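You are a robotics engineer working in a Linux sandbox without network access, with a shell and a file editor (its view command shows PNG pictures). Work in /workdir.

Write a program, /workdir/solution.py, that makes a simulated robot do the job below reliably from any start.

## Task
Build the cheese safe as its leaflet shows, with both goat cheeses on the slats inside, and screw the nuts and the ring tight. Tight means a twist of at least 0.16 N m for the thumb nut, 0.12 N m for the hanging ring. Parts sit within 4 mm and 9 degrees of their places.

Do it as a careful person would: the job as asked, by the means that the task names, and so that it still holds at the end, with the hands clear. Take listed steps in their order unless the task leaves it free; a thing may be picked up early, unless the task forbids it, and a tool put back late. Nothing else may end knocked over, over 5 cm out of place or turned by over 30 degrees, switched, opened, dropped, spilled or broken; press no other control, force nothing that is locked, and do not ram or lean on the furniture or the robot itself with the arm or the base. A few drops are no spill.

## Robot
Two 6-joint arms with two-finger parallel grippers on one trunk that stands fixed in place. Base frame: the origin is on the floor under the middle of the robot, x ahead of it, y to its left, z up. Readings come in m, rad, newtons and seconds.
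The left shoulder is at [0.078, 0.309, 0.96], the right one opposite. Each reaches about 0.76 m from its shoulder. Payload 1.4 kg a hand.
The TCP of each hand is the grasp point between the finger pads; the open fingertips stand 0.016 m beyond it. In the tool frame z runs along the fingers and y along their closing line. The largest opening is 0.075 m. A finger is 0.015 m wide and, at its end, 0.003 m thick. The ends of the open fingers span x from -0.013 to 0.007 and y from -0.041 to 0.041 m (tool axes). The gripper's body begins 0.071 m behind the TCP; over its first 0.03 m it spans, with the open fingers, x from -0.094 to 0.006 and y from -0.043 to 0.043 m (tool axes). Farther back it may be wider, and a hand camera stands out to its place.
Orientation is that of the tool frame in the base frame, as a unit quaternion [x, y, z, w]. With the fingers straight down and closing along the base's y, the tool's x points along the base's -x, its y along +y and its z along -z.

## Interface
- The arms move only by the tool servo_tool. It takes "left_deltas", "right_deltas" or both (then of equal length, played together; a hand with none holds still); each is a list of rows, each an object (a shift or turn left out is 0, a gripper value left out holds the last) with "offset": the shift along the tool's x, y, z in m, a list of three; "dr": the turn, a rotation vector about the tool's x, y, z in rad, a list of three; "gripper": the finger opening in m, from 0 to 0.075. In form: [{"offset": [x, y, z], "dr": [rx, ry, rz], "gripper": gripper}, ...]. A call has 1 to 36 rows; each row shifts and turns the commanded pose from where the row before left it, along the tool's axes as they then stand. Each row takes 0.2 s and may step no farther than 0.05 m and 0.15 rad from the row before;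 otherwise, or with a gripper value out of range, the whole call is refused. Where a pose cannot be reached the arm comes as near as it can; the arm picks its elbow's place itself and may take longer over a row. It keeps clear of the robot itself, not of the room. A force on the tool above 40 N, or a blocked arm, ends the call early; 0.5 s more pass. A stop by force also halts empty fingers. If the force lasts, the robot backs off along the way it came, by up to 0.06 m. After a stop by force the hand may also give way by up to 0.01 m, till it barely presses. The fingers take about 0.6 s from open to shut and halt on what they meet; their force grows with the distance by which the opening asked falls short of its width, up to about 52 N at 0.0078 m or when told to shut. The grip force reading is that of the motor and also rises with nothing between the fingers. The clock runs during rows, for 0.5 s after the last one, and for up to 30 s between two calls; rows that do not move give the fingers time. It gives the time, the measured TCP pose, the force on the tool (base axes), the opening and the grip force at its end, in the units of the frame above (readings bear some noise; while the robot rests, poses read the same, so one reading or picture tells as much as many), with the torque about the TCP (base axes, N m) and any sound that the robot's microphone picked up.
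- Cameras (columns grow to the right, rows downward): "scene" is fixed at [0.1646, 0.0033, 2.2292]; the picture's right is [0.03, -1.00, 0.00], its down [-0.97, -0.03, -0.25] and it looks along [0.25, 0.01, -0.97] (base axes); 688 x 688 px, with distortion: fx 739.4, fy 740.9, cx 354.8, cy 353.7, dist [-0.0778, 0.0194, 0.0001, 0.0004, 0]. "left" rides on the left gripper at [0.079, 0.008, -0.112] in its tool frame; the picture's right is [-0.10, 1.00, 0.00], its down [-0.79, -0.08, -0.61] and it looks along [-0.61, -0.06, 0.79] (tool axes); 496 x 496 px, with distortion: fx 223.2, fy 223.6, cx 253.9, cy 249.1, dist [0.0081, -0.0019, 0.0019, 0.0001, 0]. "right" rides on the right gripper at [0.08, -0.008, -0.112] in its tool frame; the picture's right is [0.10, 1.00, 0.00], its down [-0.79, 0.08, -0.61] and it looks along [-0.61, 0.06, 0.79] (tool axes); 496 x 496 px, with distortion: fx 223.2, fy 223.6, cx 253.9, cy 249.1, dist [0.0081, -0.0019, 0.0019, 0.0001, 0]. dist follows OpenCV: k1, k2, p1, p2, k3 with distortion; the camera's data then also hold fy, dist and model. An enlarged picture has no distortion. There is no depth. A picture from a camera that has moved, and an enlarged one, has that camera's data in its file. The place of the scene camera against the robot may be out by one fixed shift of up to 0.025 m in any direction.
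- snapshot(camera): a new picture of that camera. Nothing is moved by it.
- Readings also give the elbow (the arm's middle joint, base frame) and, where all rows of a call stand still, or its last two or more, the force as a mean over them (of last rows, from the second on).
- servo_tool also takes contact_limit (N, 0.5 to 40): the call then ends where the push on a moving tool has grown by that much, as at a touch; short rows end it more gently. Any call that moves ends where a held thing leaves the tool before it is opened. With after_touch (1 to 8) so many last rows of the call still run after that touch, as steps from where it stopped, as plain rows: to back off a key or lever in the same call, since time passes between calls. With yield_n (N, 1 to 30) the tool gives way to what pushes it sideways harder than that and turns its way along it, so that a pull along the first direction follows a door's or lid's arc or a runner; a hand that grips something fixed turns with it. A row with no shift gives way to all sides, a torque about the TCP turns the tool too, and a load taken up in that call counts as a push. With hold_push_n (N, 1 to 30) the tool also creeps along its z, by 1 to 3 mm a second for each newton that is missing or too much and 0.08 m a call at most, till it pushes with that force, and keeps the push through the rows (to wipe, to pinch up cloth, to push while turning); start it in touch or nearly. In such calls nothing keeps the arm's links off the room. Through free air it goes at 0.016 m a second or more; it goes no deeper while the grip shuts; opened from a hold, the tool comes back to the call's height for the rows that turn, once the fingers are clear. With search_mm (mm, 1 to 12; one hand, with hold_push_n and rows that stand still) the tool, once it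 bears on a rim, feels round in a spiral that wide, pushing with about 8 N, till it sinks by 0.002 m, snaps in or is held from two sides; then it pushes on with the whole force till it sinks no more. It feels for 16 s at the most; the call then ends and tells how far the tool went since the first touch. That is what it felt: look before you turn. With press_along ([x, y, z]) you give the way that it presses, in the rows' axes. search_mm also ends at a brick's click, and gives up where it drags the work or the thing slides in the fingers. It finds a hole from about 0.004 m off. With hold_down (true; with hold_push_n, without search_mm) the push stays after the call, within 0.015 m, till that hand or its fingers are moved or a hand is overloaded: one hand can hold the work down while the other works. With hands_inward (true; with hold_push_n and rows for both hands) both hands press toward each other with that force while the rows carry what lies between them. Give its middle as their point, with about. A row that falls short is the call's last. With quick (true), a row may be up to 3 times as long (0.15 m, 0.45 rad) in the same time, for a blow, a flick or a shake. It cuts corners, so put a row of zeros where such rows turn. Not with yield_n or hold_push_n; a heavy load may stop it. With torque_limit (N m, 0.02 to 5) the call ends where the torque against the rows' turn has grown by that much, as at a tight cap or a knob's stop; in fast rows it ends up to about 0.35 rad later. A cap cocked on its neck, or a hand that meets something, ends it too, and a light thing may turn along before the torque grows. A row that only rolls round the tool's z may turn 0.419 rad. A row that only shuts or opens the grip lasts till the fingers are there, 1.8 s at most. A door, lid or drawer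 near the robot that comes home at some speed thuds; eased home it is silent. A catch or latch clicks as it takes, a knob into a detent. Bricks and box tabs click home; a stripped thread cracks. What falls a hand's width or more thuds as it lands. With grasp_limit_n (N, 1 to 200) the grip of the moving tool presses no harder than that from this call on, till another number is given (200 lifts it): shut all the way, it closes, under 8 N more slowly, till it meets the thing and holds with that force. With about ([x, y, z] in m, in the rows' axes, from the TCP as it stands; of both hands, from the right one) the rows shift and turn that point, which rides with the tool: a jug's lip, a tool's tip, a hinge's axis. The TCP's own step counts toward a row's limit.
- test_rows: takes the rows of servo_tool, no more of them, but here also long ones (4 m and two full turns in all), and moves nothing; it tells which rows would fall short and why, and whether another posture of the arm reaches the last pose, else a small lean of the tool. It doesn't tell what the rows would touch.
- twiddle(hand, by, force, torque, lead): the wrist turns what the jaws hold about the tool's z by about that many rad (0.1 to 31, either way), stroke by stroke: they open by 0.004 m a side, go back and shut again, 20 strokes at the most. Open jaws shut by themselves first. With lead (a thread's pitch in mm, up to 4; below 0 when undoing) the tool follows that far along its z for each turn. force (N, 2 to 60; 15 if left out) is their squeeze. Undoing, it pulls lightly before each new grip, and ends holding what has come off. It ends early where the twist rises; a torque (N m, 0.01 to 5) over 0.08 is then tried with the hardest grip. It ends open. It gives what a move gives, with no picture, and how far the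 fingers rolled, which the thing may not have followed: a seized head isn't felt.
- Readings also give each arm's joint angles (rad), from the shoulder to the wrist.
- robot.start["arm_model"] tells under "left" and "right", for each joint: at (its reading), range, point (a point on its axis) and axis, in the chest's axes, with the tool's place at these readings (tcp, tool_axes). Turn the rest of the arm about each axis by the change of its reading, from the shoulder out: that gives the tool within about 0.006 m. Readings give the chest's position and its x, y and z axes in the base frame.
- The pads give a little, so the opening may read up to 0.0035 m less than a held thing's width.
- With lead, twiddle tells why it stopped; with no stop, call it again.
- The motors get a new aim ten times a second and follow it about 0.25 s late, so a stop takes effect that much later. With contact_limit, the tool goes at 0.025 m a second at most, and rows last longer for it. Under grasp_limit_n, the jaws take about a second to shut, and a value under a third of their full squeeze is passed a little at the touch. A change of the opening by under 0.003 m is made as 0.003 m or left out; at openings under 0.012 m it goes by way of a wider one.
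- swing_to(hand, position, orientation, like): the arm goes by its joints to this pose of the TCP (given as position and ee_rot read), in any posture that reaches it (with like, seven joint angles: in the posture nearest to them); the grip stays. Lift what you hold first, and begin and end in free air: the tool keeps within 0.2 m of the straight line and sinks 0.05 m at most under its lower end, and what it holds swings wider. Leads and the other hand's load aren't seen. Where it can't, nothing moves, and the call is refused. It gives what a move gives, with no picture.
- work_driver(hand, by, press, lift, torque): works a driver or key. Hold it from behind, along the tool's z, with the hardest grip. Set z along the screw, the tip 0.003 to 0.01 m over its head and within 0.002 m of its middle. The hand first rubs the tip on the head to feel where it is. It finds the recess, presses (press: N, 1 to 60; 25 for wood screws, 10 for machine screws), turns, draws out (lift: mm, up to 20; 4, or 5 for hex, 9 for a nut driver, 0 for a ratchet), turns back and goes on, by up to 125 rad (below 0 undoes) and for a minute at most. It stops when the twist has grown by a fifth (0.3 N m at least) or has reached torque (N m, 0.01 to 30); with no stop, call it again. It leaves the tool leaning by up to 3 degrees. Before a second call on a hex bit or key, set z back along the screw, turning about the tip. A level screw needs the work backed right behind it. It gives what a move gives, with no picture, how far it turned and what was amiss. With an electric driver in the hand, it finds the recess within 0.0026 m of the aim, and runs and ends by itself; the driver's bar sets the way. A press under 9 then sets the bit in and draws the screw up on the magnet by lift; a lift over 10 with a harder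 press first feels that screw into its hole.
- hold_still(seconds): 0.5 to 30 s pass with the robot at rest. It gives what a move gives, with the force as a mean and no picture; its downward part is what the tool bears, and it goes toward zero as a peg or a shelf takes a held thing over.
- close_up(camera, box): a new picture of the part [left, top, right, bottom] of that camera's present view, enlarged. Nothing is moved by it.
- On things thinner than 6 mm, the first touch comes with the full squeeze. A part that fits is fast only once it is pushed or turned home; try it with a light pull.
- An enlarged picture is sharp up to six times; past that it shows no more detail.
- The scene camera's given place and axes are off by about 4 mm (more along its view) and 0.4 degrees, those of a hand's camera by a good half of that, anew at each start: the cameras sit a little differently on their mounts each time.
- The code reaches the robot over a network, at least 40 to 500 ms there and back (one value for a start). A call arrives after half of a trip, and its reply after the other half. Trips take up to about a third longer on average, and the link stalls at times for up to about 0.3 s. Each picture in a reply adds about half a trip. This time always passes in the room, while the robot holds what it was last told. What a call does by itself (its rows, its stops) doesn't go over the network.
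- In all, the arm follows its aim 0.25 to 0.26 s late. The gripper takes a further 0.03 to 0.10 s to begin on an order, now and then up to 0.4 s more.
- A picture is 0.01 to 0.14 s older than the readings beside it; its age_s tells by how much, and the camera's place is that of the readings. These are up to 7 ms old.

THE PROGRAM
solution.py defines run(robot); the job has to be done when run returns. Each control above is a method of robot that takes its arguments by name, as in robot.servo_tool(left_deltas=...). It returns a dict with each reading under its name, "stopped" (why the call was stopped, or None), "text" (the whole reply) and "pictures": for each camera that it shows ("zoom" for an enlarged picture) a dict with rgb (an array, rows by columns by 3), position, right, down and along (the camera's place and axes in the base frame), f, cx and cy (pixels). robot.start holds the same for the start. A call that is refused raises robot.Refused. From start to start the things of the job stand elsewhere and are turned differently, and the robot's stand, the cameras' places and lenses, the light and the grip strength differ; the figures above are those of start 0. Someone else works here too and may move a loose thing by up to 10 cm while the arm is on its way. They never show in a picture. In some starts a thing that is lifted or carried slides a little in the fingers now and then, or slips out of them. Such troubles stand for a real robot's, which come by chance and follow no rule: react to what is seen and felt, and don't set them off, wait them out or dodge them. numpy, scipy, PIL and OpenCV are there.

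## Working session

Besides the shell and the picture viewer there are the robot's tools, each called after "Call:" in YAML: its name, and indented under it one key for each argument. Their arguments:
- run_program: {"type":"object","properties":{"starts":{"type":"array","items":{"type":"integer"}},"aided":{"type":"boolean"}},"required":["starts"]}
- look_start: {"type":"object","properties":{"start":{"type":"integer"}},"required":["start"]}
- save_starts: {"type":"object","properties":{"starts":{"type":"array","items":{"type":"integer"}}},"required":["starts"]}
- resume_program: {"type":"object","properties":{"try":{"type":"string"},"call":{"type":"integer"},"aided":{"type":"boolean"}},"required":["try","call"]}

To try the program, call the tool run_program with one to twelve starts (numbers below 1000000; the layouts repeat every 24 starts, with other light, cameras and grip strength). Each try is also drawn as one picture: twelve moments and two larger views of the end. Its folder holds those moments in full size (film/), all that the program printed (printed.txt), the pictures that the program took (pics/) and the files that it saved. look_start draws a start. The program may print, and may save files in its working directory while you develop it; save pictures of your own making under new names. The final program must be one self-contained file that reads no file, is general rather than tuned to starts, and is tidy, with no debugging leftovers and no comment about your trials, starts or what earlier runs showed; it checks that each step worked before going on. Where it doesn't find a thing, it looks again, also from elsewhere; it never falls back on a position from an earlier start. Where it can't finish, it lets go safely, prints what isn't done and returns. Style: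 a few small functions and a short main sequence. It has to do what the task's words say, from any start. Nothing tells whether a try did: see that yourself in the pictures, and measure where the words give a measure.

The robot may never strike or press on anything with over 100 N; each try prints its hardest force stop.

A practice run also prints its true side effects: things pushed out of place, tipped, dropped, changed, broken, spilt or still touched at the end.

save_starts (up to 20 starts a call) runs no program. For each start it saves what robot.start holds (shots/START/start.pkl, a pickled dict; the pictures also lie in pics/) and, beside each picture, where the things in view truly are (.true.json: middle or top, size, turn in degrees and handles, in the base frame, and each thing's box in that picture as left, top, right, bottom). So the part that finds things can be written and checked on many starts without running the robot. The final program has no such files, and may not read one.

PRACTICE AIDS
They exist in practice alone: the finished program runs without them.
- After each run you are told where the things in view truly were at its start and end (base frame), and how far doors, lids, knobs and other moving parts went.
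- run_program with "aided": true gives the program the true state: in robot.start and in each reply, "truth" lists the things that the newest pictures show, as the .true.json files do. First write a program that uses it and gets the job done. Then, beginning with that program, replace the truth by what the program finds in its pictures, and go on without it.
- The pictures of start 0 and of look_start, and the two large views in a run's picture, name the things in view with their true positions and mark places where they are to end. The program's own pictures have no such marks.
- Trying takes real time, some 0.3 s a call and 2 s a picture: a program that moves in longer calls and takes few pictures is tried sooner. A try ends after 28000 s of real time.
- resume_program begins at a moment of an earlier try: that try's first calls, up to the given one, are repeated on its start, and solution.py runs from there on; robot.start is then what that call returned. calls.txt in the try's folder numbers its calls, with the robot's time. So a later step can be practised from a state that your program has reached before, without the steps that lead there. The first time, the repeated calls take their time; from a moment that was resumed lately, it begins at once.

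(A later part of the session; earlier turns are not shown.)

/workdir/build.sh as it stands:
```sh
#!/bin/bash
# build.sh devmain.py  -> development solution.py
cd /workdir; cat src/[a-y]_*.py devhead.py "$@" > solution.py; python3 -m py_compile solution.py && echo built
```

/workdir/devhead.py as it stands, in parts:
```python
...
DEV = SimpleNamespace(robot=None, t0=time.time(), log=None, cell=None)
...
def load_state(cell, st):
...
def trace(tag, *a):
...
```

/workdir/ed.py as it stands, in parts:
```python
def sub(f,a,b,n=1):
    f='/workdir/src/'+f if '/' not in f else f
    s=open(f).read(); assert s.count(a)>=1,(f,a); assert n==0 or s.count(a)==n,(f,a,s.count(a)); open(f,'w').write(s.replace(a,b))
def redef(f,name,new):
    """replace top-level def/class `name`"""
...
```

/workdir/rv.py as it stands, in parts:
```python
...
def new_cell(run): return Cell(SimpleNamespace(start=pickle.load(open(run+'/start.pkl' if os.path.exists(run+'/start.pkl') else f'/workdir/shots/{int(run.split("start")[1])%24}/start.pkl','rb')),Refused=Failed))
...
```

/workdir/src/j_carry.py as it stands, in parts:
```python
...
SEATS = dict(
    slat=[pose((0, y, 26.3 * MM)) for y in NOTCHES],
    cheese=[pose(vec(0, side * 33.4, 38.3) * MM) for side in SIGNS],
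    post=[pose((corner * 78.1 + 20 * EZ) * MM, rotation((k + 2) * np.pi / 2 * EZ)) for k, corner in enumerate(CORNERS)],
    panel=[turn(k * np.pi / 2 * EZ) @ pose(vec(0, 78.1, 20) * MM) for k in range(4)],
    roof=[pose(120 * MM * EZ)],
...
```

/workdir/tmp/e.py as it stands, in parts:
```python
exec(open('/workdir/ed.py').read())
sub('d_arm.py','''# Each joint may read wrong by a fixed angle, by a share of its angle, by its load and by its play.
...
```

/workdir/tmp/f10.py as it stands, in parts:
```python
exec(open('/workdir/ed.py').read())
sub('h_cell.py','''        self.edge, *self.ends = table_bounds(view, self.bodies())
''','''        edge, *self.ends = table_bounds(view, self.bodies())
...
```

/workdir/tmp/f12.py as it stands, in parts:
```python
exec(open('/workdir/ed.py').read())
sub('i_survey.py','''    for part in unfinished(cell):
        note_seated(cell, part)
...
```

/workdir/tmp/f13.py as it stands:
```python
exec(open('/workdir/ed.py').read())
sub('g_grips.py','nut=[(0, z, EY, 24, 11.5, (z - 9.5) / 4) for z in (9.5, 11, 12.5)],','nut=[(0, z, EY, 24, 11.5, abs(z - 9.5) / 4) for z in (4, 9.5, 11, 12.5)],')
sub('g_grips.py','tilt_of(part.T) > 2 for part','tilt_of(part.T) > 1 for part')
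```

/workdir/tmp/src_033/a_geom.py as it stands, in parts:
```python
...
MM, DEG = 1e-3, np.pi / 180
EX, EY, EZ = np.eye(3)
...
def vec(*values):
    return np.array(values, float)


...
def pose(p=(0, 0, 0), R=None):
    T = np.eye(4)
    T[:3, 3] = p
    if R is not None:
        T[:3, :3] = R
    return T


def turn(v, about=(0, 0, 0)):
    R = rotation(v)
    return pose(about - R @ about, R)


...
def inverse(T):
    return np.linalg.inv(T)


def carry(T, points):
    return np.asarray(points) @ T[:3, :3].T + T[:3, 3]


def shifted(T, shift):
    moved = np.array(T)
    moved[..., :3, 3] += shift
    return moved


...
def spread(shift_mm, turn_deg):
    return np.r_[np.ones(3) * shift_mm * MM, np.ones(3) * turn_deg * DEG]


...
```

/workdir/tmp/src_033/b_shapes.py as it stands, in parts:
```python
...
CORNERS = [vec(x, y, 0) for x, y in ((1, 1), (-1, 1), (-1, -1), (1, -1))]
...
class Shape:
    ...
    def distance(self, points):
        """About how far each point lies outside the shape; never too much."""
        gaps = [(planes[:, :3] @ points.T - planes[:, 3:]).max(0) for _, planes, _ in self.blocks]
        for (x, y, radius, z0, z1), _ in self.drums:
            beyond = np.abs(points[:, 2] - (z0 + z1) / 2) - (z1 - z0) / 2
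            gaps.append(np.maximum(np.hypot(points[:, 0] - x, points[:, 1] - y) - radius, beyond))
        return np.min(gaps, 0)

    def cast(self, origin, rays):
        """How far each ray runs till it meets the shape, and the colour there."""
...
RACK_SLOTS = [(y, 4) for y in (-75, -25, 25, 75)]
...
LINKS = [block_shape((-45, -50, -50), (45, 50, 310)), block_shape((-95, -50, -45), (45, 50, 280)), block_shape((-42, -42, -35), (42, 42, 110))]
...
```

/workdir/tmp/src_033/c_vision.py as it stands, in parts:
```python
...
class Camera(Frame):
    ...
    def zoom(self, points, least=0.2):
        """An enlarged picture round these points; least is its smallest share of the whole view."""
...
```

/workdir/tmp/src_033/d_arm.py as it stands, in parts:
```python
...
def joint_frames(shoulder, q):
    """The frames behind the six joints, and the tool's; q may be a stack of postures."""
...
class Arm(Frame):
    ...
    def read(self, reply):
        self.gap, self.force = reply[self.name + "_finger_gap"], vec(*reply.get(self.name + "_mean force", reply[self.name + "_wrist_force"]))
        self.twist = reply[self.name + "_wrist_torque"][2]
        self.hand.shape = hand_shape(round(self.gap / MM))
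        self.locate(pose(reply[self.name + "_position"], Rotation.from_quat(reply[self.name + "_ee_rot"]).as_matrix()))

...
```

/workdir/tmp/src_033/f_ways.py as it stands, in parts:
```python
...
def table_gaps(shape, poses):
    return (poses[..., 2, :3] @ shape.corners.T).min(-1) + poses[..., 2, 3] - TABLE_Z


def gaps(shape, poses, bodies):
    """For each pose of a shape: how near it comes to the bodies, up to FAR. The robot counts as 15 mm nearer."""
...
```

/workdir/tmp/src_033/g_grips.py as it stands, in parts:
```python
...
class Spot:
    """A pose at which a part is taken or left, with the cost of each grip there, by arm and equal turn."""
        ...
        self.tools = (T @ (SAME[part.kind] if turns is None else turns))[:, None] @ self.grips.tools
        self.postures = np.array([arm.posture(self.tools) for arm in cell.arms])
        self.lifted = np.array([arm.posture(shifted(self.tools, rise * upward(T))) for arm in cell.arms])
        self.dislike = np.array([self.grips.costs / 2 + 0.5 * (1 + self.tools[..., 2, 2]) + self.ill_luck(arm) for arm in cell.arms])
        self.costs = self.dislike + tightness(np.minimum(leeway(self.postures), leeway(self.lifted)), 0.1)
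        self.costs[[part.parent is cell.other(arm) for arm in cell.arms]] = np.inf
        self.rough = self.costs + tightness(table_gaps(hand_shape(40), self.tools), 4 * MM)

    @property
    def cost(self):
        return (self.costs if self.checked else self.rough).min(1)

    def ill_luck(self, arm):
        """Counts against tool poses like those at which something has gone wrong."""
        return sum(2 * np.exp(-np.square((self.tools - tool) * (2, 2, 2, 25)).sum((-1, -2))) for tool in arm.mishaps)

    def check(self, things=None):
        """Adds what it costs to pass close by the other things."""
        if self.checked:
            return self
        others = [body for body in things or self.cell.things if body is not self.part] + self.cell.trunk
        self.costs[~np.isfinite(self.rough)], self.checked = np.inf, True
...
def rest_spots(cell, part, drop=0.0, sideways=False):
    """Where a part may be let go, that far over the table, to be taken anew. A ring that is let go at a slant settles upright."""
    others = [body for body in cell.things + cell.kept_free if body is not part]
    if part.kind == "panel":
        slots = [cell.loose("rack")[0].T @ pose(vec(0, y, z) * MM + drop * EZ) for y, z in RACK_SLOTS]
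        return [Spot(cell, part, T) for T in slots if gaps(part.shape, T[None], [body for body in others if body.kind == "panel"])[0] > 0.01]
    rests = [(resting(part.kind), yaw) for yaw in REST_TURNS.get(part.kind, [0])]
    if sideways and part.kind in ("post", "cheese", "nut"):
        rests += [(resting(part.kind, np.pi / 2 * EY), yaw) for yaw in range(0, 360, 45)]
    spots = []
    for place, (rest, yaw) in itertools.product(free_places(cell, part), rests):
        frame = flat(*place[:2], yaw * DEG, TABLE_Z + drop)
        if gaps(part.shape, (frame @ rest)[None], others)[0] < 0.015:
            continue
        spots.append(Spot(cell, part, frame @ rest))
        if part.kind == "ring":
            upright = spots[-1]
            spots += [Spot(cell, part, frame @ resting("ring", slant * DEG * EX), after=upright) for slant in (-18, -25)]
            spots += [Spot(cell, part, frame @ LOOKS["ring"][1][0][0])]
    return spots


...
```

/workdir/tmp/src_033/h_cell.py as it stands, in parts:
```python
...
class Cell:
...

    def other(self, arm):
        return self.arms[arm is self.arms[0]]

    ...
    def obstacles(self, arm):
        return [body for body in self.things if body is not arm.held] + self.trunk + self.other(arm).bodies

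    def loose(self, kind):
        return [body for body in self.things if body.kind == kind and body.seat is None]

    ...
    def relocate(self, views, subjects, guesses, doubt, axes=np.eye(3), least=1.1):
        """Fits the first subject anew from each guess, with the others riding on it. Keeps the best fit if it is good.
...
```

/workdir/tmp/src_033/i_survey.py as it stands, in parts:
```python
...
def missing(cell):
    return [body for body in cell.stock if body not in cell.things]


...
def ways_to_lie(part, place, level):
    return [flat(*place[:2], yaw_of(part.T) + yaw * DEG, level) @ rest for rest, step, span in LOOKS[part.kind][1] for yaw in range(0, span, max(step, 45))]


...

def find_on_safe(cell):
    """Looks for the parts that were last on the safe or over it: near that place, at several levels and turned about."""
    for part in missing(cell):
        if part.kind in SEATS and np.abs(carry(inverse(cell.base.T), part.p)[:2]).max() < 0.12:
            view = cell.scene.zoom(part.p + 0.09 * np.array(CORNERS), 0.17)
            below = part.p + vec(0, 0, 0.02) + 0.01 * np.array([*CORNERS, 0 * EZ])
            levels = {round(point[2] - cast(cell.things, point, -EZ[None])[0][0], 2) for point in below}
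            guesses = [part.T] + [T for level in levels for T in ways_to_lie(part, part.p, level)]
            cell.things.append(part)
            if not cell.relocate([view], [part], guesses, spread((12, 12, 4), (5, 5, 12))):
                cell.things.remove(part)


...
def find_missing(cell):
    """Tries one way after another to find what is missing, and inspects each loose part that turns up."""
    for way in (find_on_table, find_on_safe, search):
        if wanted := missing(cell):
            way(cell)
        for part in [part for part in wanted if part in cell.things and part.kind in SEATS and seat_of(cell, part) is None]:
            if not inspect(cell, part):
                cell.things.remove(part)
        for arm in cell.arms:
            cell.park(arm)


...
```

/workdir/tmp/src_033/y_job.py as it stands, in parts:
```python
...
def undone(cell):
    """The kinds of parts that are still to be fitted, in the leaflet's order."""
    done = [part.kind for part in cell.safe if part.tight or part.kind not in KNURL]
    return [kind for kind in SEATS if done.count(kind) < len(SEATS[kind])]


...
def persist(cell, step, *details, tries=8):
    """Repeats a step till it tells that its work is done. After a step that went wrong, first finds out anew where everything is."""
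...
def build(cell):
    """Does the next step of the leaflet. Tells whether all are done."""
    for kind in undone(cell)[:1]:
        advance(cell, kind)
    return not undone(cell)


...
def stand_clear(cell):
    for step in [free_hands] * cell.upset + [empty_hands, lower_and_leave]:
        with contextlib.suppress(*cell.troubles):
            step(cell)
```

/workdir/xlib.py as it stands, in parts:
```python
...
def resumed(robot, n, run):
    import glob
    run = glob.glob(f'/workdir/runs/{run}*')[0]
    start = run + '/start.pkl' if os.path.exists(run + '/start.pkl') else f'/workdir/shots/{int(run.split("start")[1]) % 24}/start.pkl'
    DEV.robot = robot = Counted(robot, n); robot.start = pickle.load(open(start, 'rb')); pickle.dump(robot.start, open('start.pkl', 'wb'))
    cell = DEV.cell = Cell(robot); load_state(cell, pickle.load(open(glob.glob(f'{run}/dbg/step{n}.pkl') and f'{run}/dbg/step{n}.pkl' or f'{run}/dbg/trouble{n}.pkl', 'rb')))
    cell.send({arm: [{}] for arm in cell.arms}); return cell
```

View /workdir/tmp/a.png

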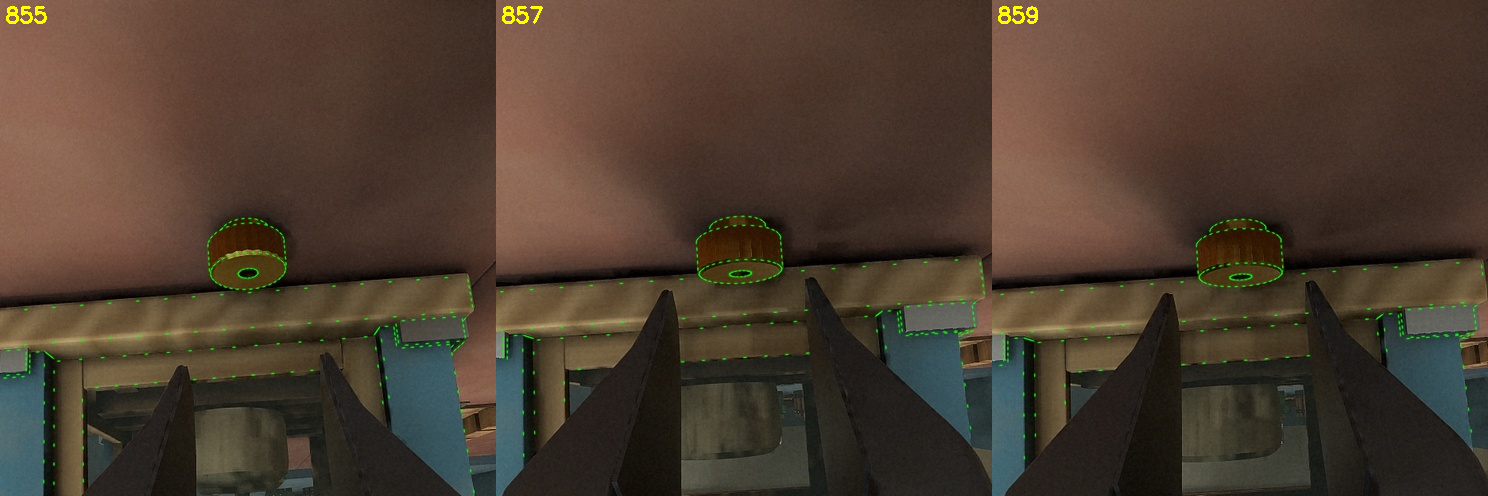

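```bash
cd /workdir && cat > tmp/t41.py <<'EOF'
exec(open('/workdir/rv.py').read())
run='/workdir/runs/035_start160'
for n in (855,857,859,870):
    cell=new_cell(run); load_state(cell,pickle.load(open(f'{run}/dbg/pre{n}.pkl','rb'))[0]); arm=cell.arms[0]
    fr=joint_frames(arm.shoulder,arm.q[None])
    print(n,'q',np.round(arm.q,2).tolist(),'p',arm.p*1e3,'x',np.round(arm.T[:3,0],2).tolist(),'z',np.round(arm.T[:3,2],2).tolist())
    for name,shape,T in (('hand',arm.hand.shape,fr[6]),('fore',LINKS[1],fr[2]),('wrist',LINKS[2],fr[3])):
        print('  ',name,'table %.1f'%(table_gaps(shape,T)[0]*1e3),[(b.kind,round(g*1e3,1)) for b in cell.obstacles(arm) if (g:=gaps(shape,T,[b])[0])<0.029])
    roof=[b for b in cell.things if b.kind=='roof'][0]
    pts=carry(inverse(arm.T)@roof.T,roof.shape.skin); d=arm.hand.shape.distance(pts); print('   nearest roof pt in tool',pts[d.argmin()]*1e3)
    for b in cell.things:
        if b.kind in('nut','ring') and b.seat is not None: print('    ',b.kind,carry(inverse(arm.T),b.p)*1e3)
EOF
python3 tmp/t41.py
```

```text
855 q [-0.37, 0.64, 1.82, 0.32, 0.64, 1.0] p [429.   86.5 799.1] x [-0.06, 0.75, -0.66] z [0.05, -0.66, -0.75]
   hand table 42.4 [('roof', np.float64(17.5)), ('nut', np.float64(20.9))]
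   fore table 188.8 []
   wrist table 164.4 []
   nearest roof pt in tool [-74.7 -53.2 -32. ]
     nut [-96.9  62.7 -12. ]
     nut [-206.4 -104.2   82.8]
     nut [-213.5   51.4   90.5]
857 q [-0.37, 0.73, 1.84, 0.2, 0.7, 0.99] p [427.9  77.6 769.5] x [-0.06, 0.71, -0.7] z [0.03, -0.7, -0.71]
   hand table 12.8 [('roof', np.float64(12.3)), ('base', np.float64(13.3)), ('post', np.float64(24.6)), ('nut', np.float64(16.1)), ('nut', np.float64(5.5))]
   fore table 160.8 []
   wrist table 129.8 []
   nearest roof pt in tool [-90.9 -59.4 -53.7]
     nut [-111.8   63.   -35.3]
     nut [-216.2 -100.8   69.9]
     nut [-222.4   54.9   74.1]
859 q [-0.37, 0.73, 1.83, 0.2, 0.71, 1.0] p [429.2  77.  770.2] x [-0.05, 0.71, -0.71] z [0.03, -0.71, -0.71]
   hand table 13.6 [('roof', np.float64(13.2)), ('base', np.float64(12.8)), ('post', np.float64(24.0)), ('nut', np.float64(17.1)), ('nut', np.float64(6.8))]
   fore table 160.8 []
   wrist table 129.9 []
   nearest roof pt in tool [-90.5 -60.5 -52.8]
     nut [-111.1   62.   -34.3]
     nut [-215.1 -101.6   71.7]
     nut [-220.9   54.2   75.8]
870 q [-0.31, 1.01, 1.33, 0.96, 0.84, 1.78] p [434.   84.9 761.1] x [0.29, 0.59, -0.75] z [-0.32, -0.68, -0.66]
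   hand table 5.2 [('roof', np.float64(5.5)), ('base', np.float64(10.7)), ('post', np.float64(15.0)), ('nut', np.float64(18.3)), ('nut', np.float64(7.6)), ('panel', np.float64(23.0))]
   fore table 136.8 []
   wrist table 121.7 []
   nearest roof pt in tool [-93.4  50.7 -60.5]
     nut [-99.1  80.2 -53.9]
     nut [-238.7   11.3  103.4]
     nut [-190.7  150.7   51.3]
```

```bash
cd /workdir && awk '$1>=1030 && $1<=1165' runs/035_start154/log.txt | grep "stroke\|trouble\|seated\|started\|lowered\|leg\|shifted" | cut -c1-140; awk '$1>=1008 && $1<=1022' runs/033_start164/log.txt | cut -c1-140;  awk '$1>=170 && $1<=178' runs/035_start149/log.txt | cut -c1-140 | uniq | tail -30
```

```text
1032 t2367 r3351 stroke nut 200 240 twist 0.02 height 1.58 turns 5.88 
1037 t2385 r3366 stroke nut 200 80.7 twist -0.02 height 1.31 turns 6.11 stopped in row 21 (right hand)
1041 t2393 r3373 stroke nut 200 9.06 twist -0.12 height 1.23 turns 6.13 stopped in row 3 (right hand):
1045 t2400 r3382 stroke nut 40 28.9 twist 0.1 height 1.28 turns 6.21 
1047 t2403 r3390 leg nut right True 2 pitch 0 0
1071 t2450 r3437 lowered nut 0.005 [ 0.2  0.2  1.6  1.1  0.7 -0.2] [1.2 1.8 1.4]
1073 t2466 r3456 started 201
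1076 t2470 r3460 seated nut [  0.2   0.3   6.5   0.3   0.  159.5]
1076 t2470 r3463 strokes right 225 pitch 0.351
1078 t2481 r3468 shifted nut
1085 t2498 r3483 stroke nut 10 225 twist 0.03 height 7.9 turns 1.18 
1089 t2516 r3498 stroke nut 10 224 twist 0.04 height 7.57 turns 1.8 
1093 t2535 r3512 stroke nut 10 224 twist 0.05 height 7.06 turns 2.43 
1097 t2553 r3526 stroke nut 10 224 twist 0.02 height 6.63 turns 3.05 
1101 t2572 r3540 stroke nut 10 224 twist 0.02 height 6.06 turns 3.67 
1105 t2591 r3555 stroke nut 10 224 twist 0.04 height 5.43 turns 4.3 
1109 t2610 r3569 stroke nut 10 225 twist 0.07 height 4.91 turns 4.92 
1114 t2633 r3590 stroke nut 200 224 twist 0.02 height 4.31 turns 5.54 
1119 t2656 r3614 stroke nut 200 204 twist -0.04 height 3.77 turns 6.11 stopped in row 14 (right hand)
1126 t2670 r3623 stroke nut 200 6.35 twist -0.05 height 3.79 turns 6.13 stopped in row 3 (right hand):
1130 t2676 r3629 stroke nut 200 7.17 twist -0.06 height 3.7 turns 6.15 stopped in row 3 (right hand):
1134 t2681 r3635 stroke nut 200 7.29 twist -0.04 height 3.65 turns 6.17 stopped in row 3 (right hand):
1138 t2686 r3641 stroke nut 200 7.64 twist -0.02 height 3.58 turns 6.19 stopped in row 3 (right hand):
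1140 t2689 r3642 trouble Failed('the nut does not come tight')
1145 t2698 r3654 strokes left 225 pitch 0.361
1147 t2711 r3658 shifted nut
1147 t2711 r3659 shifted base
1154 t2721 r3665 stroke nut 200 1.52 twist -0.15 height 0.893 turns 6.19 stopped in row 3 (left hand): 
1158 t2726 r3670 stroke nut 200 2.37 twist -0.13 height 0.896 turns 6.2 stopped in row 3 (left hand): 
1165 t2737 r3679 stroke nut 40 28.4 twist 0.29 height 0.84 turns 6.28 
1008 t2240 r2416 sent r32 F[0 0 3] g22.6 
1008 t2240 r2416 started 201
1009 t2241 r2417 sent r1 F[-1 -1  0] g34.4 
1010 t2243 r2417 sent r4 F[ 0  0 -1] g34.4 
1011 t2243 r2419 look r nut 1.77 base 1.32
1011 t2243 r2420 look r nut 1.73 base 1.29
1011 t2243 r2420 look r nut 1.48
1011 t2243 r2420 way round 1.77 1.48
1011 t2243 r2420 seated nut [ -0.2  -0.    6.4  -0.1   0.1 159.7]
1011 t2243 r2420 step build ['nut']
1011 t2243 r2423 strokes right 232 pitch 3.52
1012 t2256 r2427 sent r34 F[1 1 0] g37.5 
1013 t2256 r2427 look r nut 1.62 base -1.00
1013 t2256 r2428 look r nut 1.73 base -1.00
1013 t2256 r2428 shifted nut
1013 t2256 r2428 line up [ 3.8  0.6 -3.3 -0.1  0.1 -0.5]
1014 t2258 r2428 sent r3 F[-1 -1 -1] g37.5 
1015 t2258 r2429 look r nut 1.68 base -1.00
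1015 t2258 r2429 line up [ 3.2  1.9 -0.5 -0.3  0.  -0.1]
1016 t2260 r2429 sent r3 F[-1  0 -2] g37.5 
1017 t2260 r2430 look r nut 1.72 base -1.00
1017 t2260 r2430 line up [ 2.   1.8  0.4 -0.3  0.   0. ]
1018 t2262 r2431 sent r4 F[-1  0  1] g37.5 
1019 t2262 r2432 look r nut 1.78 base -1.00
1019 t2262 r2432 line up [ 0.9  1.   0.7 -0.3  0.   0. ]
1020 t2265 r2434 sent r1 F[0 0 0] g22.9 
1021 t2273 r2442 sent r36 F[0 1 1] g22.9 
1021 t2273 r2442 stroke nut 10 232 twist -0.01 height 8.95 turns 1.2 
1022 t2281 r2445 sent r37 F[-3 -3  0] g36.9 
170 t413 r877 look l+r slat 1.48 base 1.44
170 t413 r877 lowered slat -0.001 [-2.5  0.8  0.7 -0.2 -0.2 -0.3] [ 2.9 -4.3  1. ]
171 t415 r877 sent l1 F[ 2 -3  0] g22.8 
172 t416 r878 sent l4 F[ 2 -3 -1] g22.8 
173 t416 r880 look l slat 1.61 base 1.52
173 t416 r880 seated slat [-0.3  0.7  0.1  0.1  0.2 -0.4]
173 t416 r880 step build ['slat']
173 t416 r881 leg slat left True 4 pitch 45 45
174 t422 r882 sent r20 F[-1  0 -1] g22.0 
175 t425 r883 sent l10 F[0 0 1] g26.8 
176 t425 r885 look l slat 0.05
176 t425 r887 look l slat 0.56
177 t425 r889 look l slat 0.05
177 t425 r892 look l slat 0.56
177 t425 r892 trouble Failed('the slat is not where it should be')
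178 t434 r894 sent l31 F[ 0  0 -1] g26.8 
```

```bash
cd /workdir && awk '$1>=458 && $1<=600' runs/035_start149/log.txt | grep -v "line up\|find \|look [lr]\|sent" | cut -c1-150 | head -70; grep -n "gone" runs/03[0-5]*/log.txt | grep panel | cut -c1-120
```

```text
459 t1038 r2139 inject ['panel', 1, 'take', (0, 0, 0)]
462 t1043 r2141 trouble Failed('the panel has slipped out')
467 t1057 r2151 look s base 1.65 post 1.75 post 1.75 post 1.75 cheese 1.57 cheese 1.50 slat 1.41 slat 1.60
468 t1057 r2152 look s roof 1.64
468 t1057 r2154 look s roof 1.68
468 t1057 r2154 shifted roof
469 t1057 r2155 look s nut 1.59
469 t1057 r2158 look s nut 1.60
470 t1057 r2160 look s nut 1.68
470 t1057 r2161 look s nut 1.61
471 t1057 r2163 look s nut 1.70
471 t1057 r2165 look s nut 1.65
472 t1057 r2167 look s ring 1.70
472 t1057 r2168 look s ring 1.73
473 t1057 r2169 look s nut 1.22
473 t1057 r2171 look s nut 1.21
474 t1057 r2172 look s panel 1.69
474 t1057 r2173 look s panel 1.70
475 t1057 r2175 look s panel 1.58
475 t1057 r2176 look s panel 1.58
476 t1057 r2177 look s panel 1.59
476 t1057 r2178 look s panel 1.58
478 t1057 r2188 confirm panel 0.87
479 t1057 r2193 confirm panel 0.86
480 t1057 r2201 confirm panel 0.87
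483 t1082 r2208 confirm panel 0
484 t1082 r2215 confirm panel 0.89
485 t1082 r2219 confirm panel 0.94
488 t1093 r2224 confirm panel 0
489 t1093 r2225 confirm panel 0
490 t1093 r2226 confirm panel 0
493 t1100 r2232 confirm panel 0
494 t1100 r2233 confirm panel 0
495 t1100 r2234 confirm panel 0
496 t1100 r2235 confirm panel 0
497 t1100 r2236 confirm panel 0
502 t1114 r2245 confirm panel 0
503 t1114 r2247 confirm panel 0
504 t1114 r2249 confirm panel 0
505 t1114 r2250 confirm panel 0
508 t1121 r2264 confirm panel 0.84
509 t1121 r2269 confirm panel 0.7
510 t1121 r2277 confirm panel 0.9
511 t1121 r2280 confirm panel 0.88
516 t1137 r2291 confirm panel 0
517 t1137 r2292 confirm panel 0
518 t1137 r2293 confirm panel 0
521 t1143 r2299 confirm panel 0
522 t1143 r2300 confirm panel 0
523 t1143 r2301 confirm panel 0
525 t1143 r2309 confirm panel 0
526 t1143 r2310 confirm panel 0
527 t1143 r2311 confirm panel 0
536 t1162 r2326 confirm panel 1.09
537 t1162 r2333 confirm panel 1.11
538 t1162 r2337 confirm panel 0.98
541 t1173 r2347 confirm panel 0.9
542 t1173 r2357 confirm panel 0.99
543 t1173 r2366 confirm panel 1.04
545 t1173 r2379 confirm panel 1.02
546 t1173 r2388 confirm panel 0.99
547 t1173 r2395 confirm panel 0.89
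550 t1198 r2404 confirm panel 0.25
556 t1217 r2413 leg panel right True 1.2 pitch 60 60
558 t1224 r2419 shifted panel
563 t1230 r2424 trouble Failed('the hand does not get to the panel')
567 t1238 r2430 look s base 1.65 post 1.75 post 1.75 post 1.76 cheese 1.57 cheese 1.54 slat 1.50 slat 1.59
568 t1238 r2432 look s roof 1.68
568 t1238 r2434 look s roof 1.69
569 t1238 r2436 look s nut 1.65
```

```bash
cd /workdir && cat > tmp/e1.py <<'EOF'
exec(open('/workdir/ed.py').read())
redef('i_survey.py', 'find_on_safe', '''def try_guesses(cell, part, points, guesses, doubt):
    """A missing part joins the known ones if it fits the scene round these points from one of the guesses."""
    cell.things.append(part)
    if not cell.relocate([cell.scene.zoom(points, 0.17)], [part], guesses, doubt):
        cell.things.remove(part)


def find_in_rack(cell):
    """Looks for missing panels in the rack's slots, where they may lean."""
    for panel in [part for part in missing(cell) if part.kind == "panel" and part.seat is None]:
        guesses = [slot @ turn(lean * DEG * EX) for slot in cell.slots for lean in (0, 7, -7)]
        try_guesses(cell, panel, [carry(slot, panel.shape.corners) for slot in cell.slots], guesses, spread((8, 1, 1), (3, 1, 2)))


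def find_on_safe(cell):
    """Looks for the parts that were last on the safe or over it: near that place, at several levels and turned about."""
    for part in missing(cell):
        if part.kind in SEATS and np.abs(carry(inverse(cell.base.T), part.p)[:2]).max() < 0.12:
            below = part.p + vec(0, 0, 0.02) + 0.01 * np.array([*CORNERS, 0 * EZ])
            levels = {round(point[2] - cast(cell.things, point, -EZ[None])[0][0], 2) for point in below}
            guesses = [part.T] + [T for level in levels for T in ways_to_lie(part, part.p, level)]
            try_guesses(cell, part, part.p + 0.09 * np.array(CORNERS), guesses, spread((12, 12, 4), (5, 5, 12)))
''')
sub('i_survey.py', 'for way in (find_on_table, find_on_safe, search):', 'for way in (find_in_rack, find_on_table, find_on_safe, search):')
sub('h_cell.py', '''    def other(self, arm):
''', '''    @property
    def slots(self):
        return [rack.T @ pose(vec(0, y, z) * MM) for rack in self.loose("rack") for y, z in RACK_SLOTS]

    def other(self, arm):
''')
sub('g_grips.py', '''        slots = [cell.loose("rack")[0].T @ pose(vec(0, y, z) * MM + drop * EZ) for y, z in RACK_SLOTS]
        return [Spot(cell, part, T) for T in slots if gaps(part.shape, T[None], [body for body in others if body.kind == "panel"])[0] > 0.01]
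''', '''        panels = [body for body in others if body.kind == "panel"]
        return [Spot(cell, part, shifted(T, drop * EZ)) for T in cell.slots if gaps(part.shape, T[None], panels)[0] > 0.01]
''')
EOF
python3 tmp/e1.py && cat > m8.py <<'EOF'
def job(cell, *stages):
    try:
        for stage in stages: stage(cell)
        trace('end', 'DONE')
    except Failed as trouble:
        trace('end', 'FAILED', trouble, undone(cell))
    except Exception as e:
        DEV.log.write(traceback.format_exc()); trace('end', 'CRASH', repr(e))
    stand_clear(cell)
def panels(cell):
    build(cell); return 'panel' not in undone(cell)
def run(robot):
    cell = resumed(robot, 462, '035_start149')
    for arm in cell.arms:
        if arm.held: arm.aim = arm.reading
    cell.upset = True
    job(cell, lambda cell: persist(cell, panels))
EOF
./build.sh xlib.py m8.py; sed -n 455,466p runs/035_start149/calls.txt | cut -c1-100
```

```text
built
455 1033.0 s servo_tool
456 1033.2 s close_up
457 1034.7 s servo_tool
458 1036.0 s servo_tool
459 1037.9 s servo_tool
460 1039.2 s servo_tool
461 1041.7 s servo_tool
462 1043.0 s servo_tool
463 1044.1 s servo_tool
464 1045.8 s servo_tool
465 1051.5 s servo_tool
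466 1057.4 s servo_tool
```

Call:
resume_program:
  try: "035_start149"
  call: 462
  aided: true

```text
start 149: the program ran to its end; ended at 1311 s after 141 calls; force stops 0; side effects: none; picture: runs/036_start149/film.png
truly, at the start (base frame, m): grooved post middle [0.44, -0.133, 0.79], turned -106.0 degrees; gauze panel middle [0.67, -0.295, 0.793], turned 0.0 degrees; oak slat middle [0.565, 0.348, 0.746], turned -111.0 degrees; grooved post middle [0.53, -0.439, 0.79], turned 58.0 degrees; gauze panel middle [0.67, -0.345, 0.793], turned 0.0 degrees; oak slat middle [0.391, 0.225, 0.746], turned 8.0 degrees; grooved post middle [0.427, -0.29, 0.79], turned 17.0 degrees; gauze panel middle [0.67, -0.395, 0.793], turned 0.0 degrees; oak slat middle [0.49, 0.182, 0.746], turned 123.0 degrees; grooved post middle [0.452, -0.375, 0.79], turned 32.0 degrees; gauze panel middle [0.67, -0.445, 0.793], turned 0.0 degrees; oak slat middle [0.486, 0.068, 0.746], turned -132.0 degrees; small goat cheese middle [0.454, 0.344, 0.757], turned 75.0 degrees; small goat cheese middle [0.468, -0.025, 0.757], turned 174.0 degrees; cheese safe roof middle [0.694, 0.149, 0.758], turned -163.0 degrees; thumb nut middle [0.387, 0.094, 0.747], turned 69.0 degrees
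truly, at the end (base frame, m): grooved post middle [0.548, -0.024, 0.81], turned 177.0 degrees; gauze panel middle [0.468, -0.023, 0.809], turned -1.0 degrees; oak slat middle [0.47, -0.118, 0.772], turned -92.0 degrees; grooved post middle [0.391, -0.02, 0.81], turned -92.0 degrees; gauze panel middle [0.39, -0.099, 0.809], turned 89.0 degrees; oak slat middle [0.47, -0.05, 0.772], turned 89.0 degrees; grooved post middle [0.388, -0.176, 0.81], turned -1.0 degrees; gauze panel middle [0.546, -0.101, 0.809], turned 89.0 degrees; oak slat middle [0.471, -0.083, 0.772], turned 89.0 degrees; grooved post middle [0.544, -0.179, 0.81], turned 88.0 degrees; gauze panel middle [0.467, -0.178, 0.809], turned -1.0 degrees; oak slat middle [0.468, -0.151, 0.772], turned -91.0 degrees; small goat cheese middle [0.47, -0.066, 0.795], turned 37.0 degrees; small goat cheese middle [0.467, -0.133, 0.795], turned 144.0 degrees; cheese safe roof middle [0.694, 0.149, 0.758], turned -163.0 degrees; thumb nut middle [0.387, 0.094, 0.747], turned 69.0 degrees
601 t1298 r690 end DONE
```

```bash
cd /workdir && ./build.sh m1.py && cp -r src tmp/src_037
```

```text
built
```

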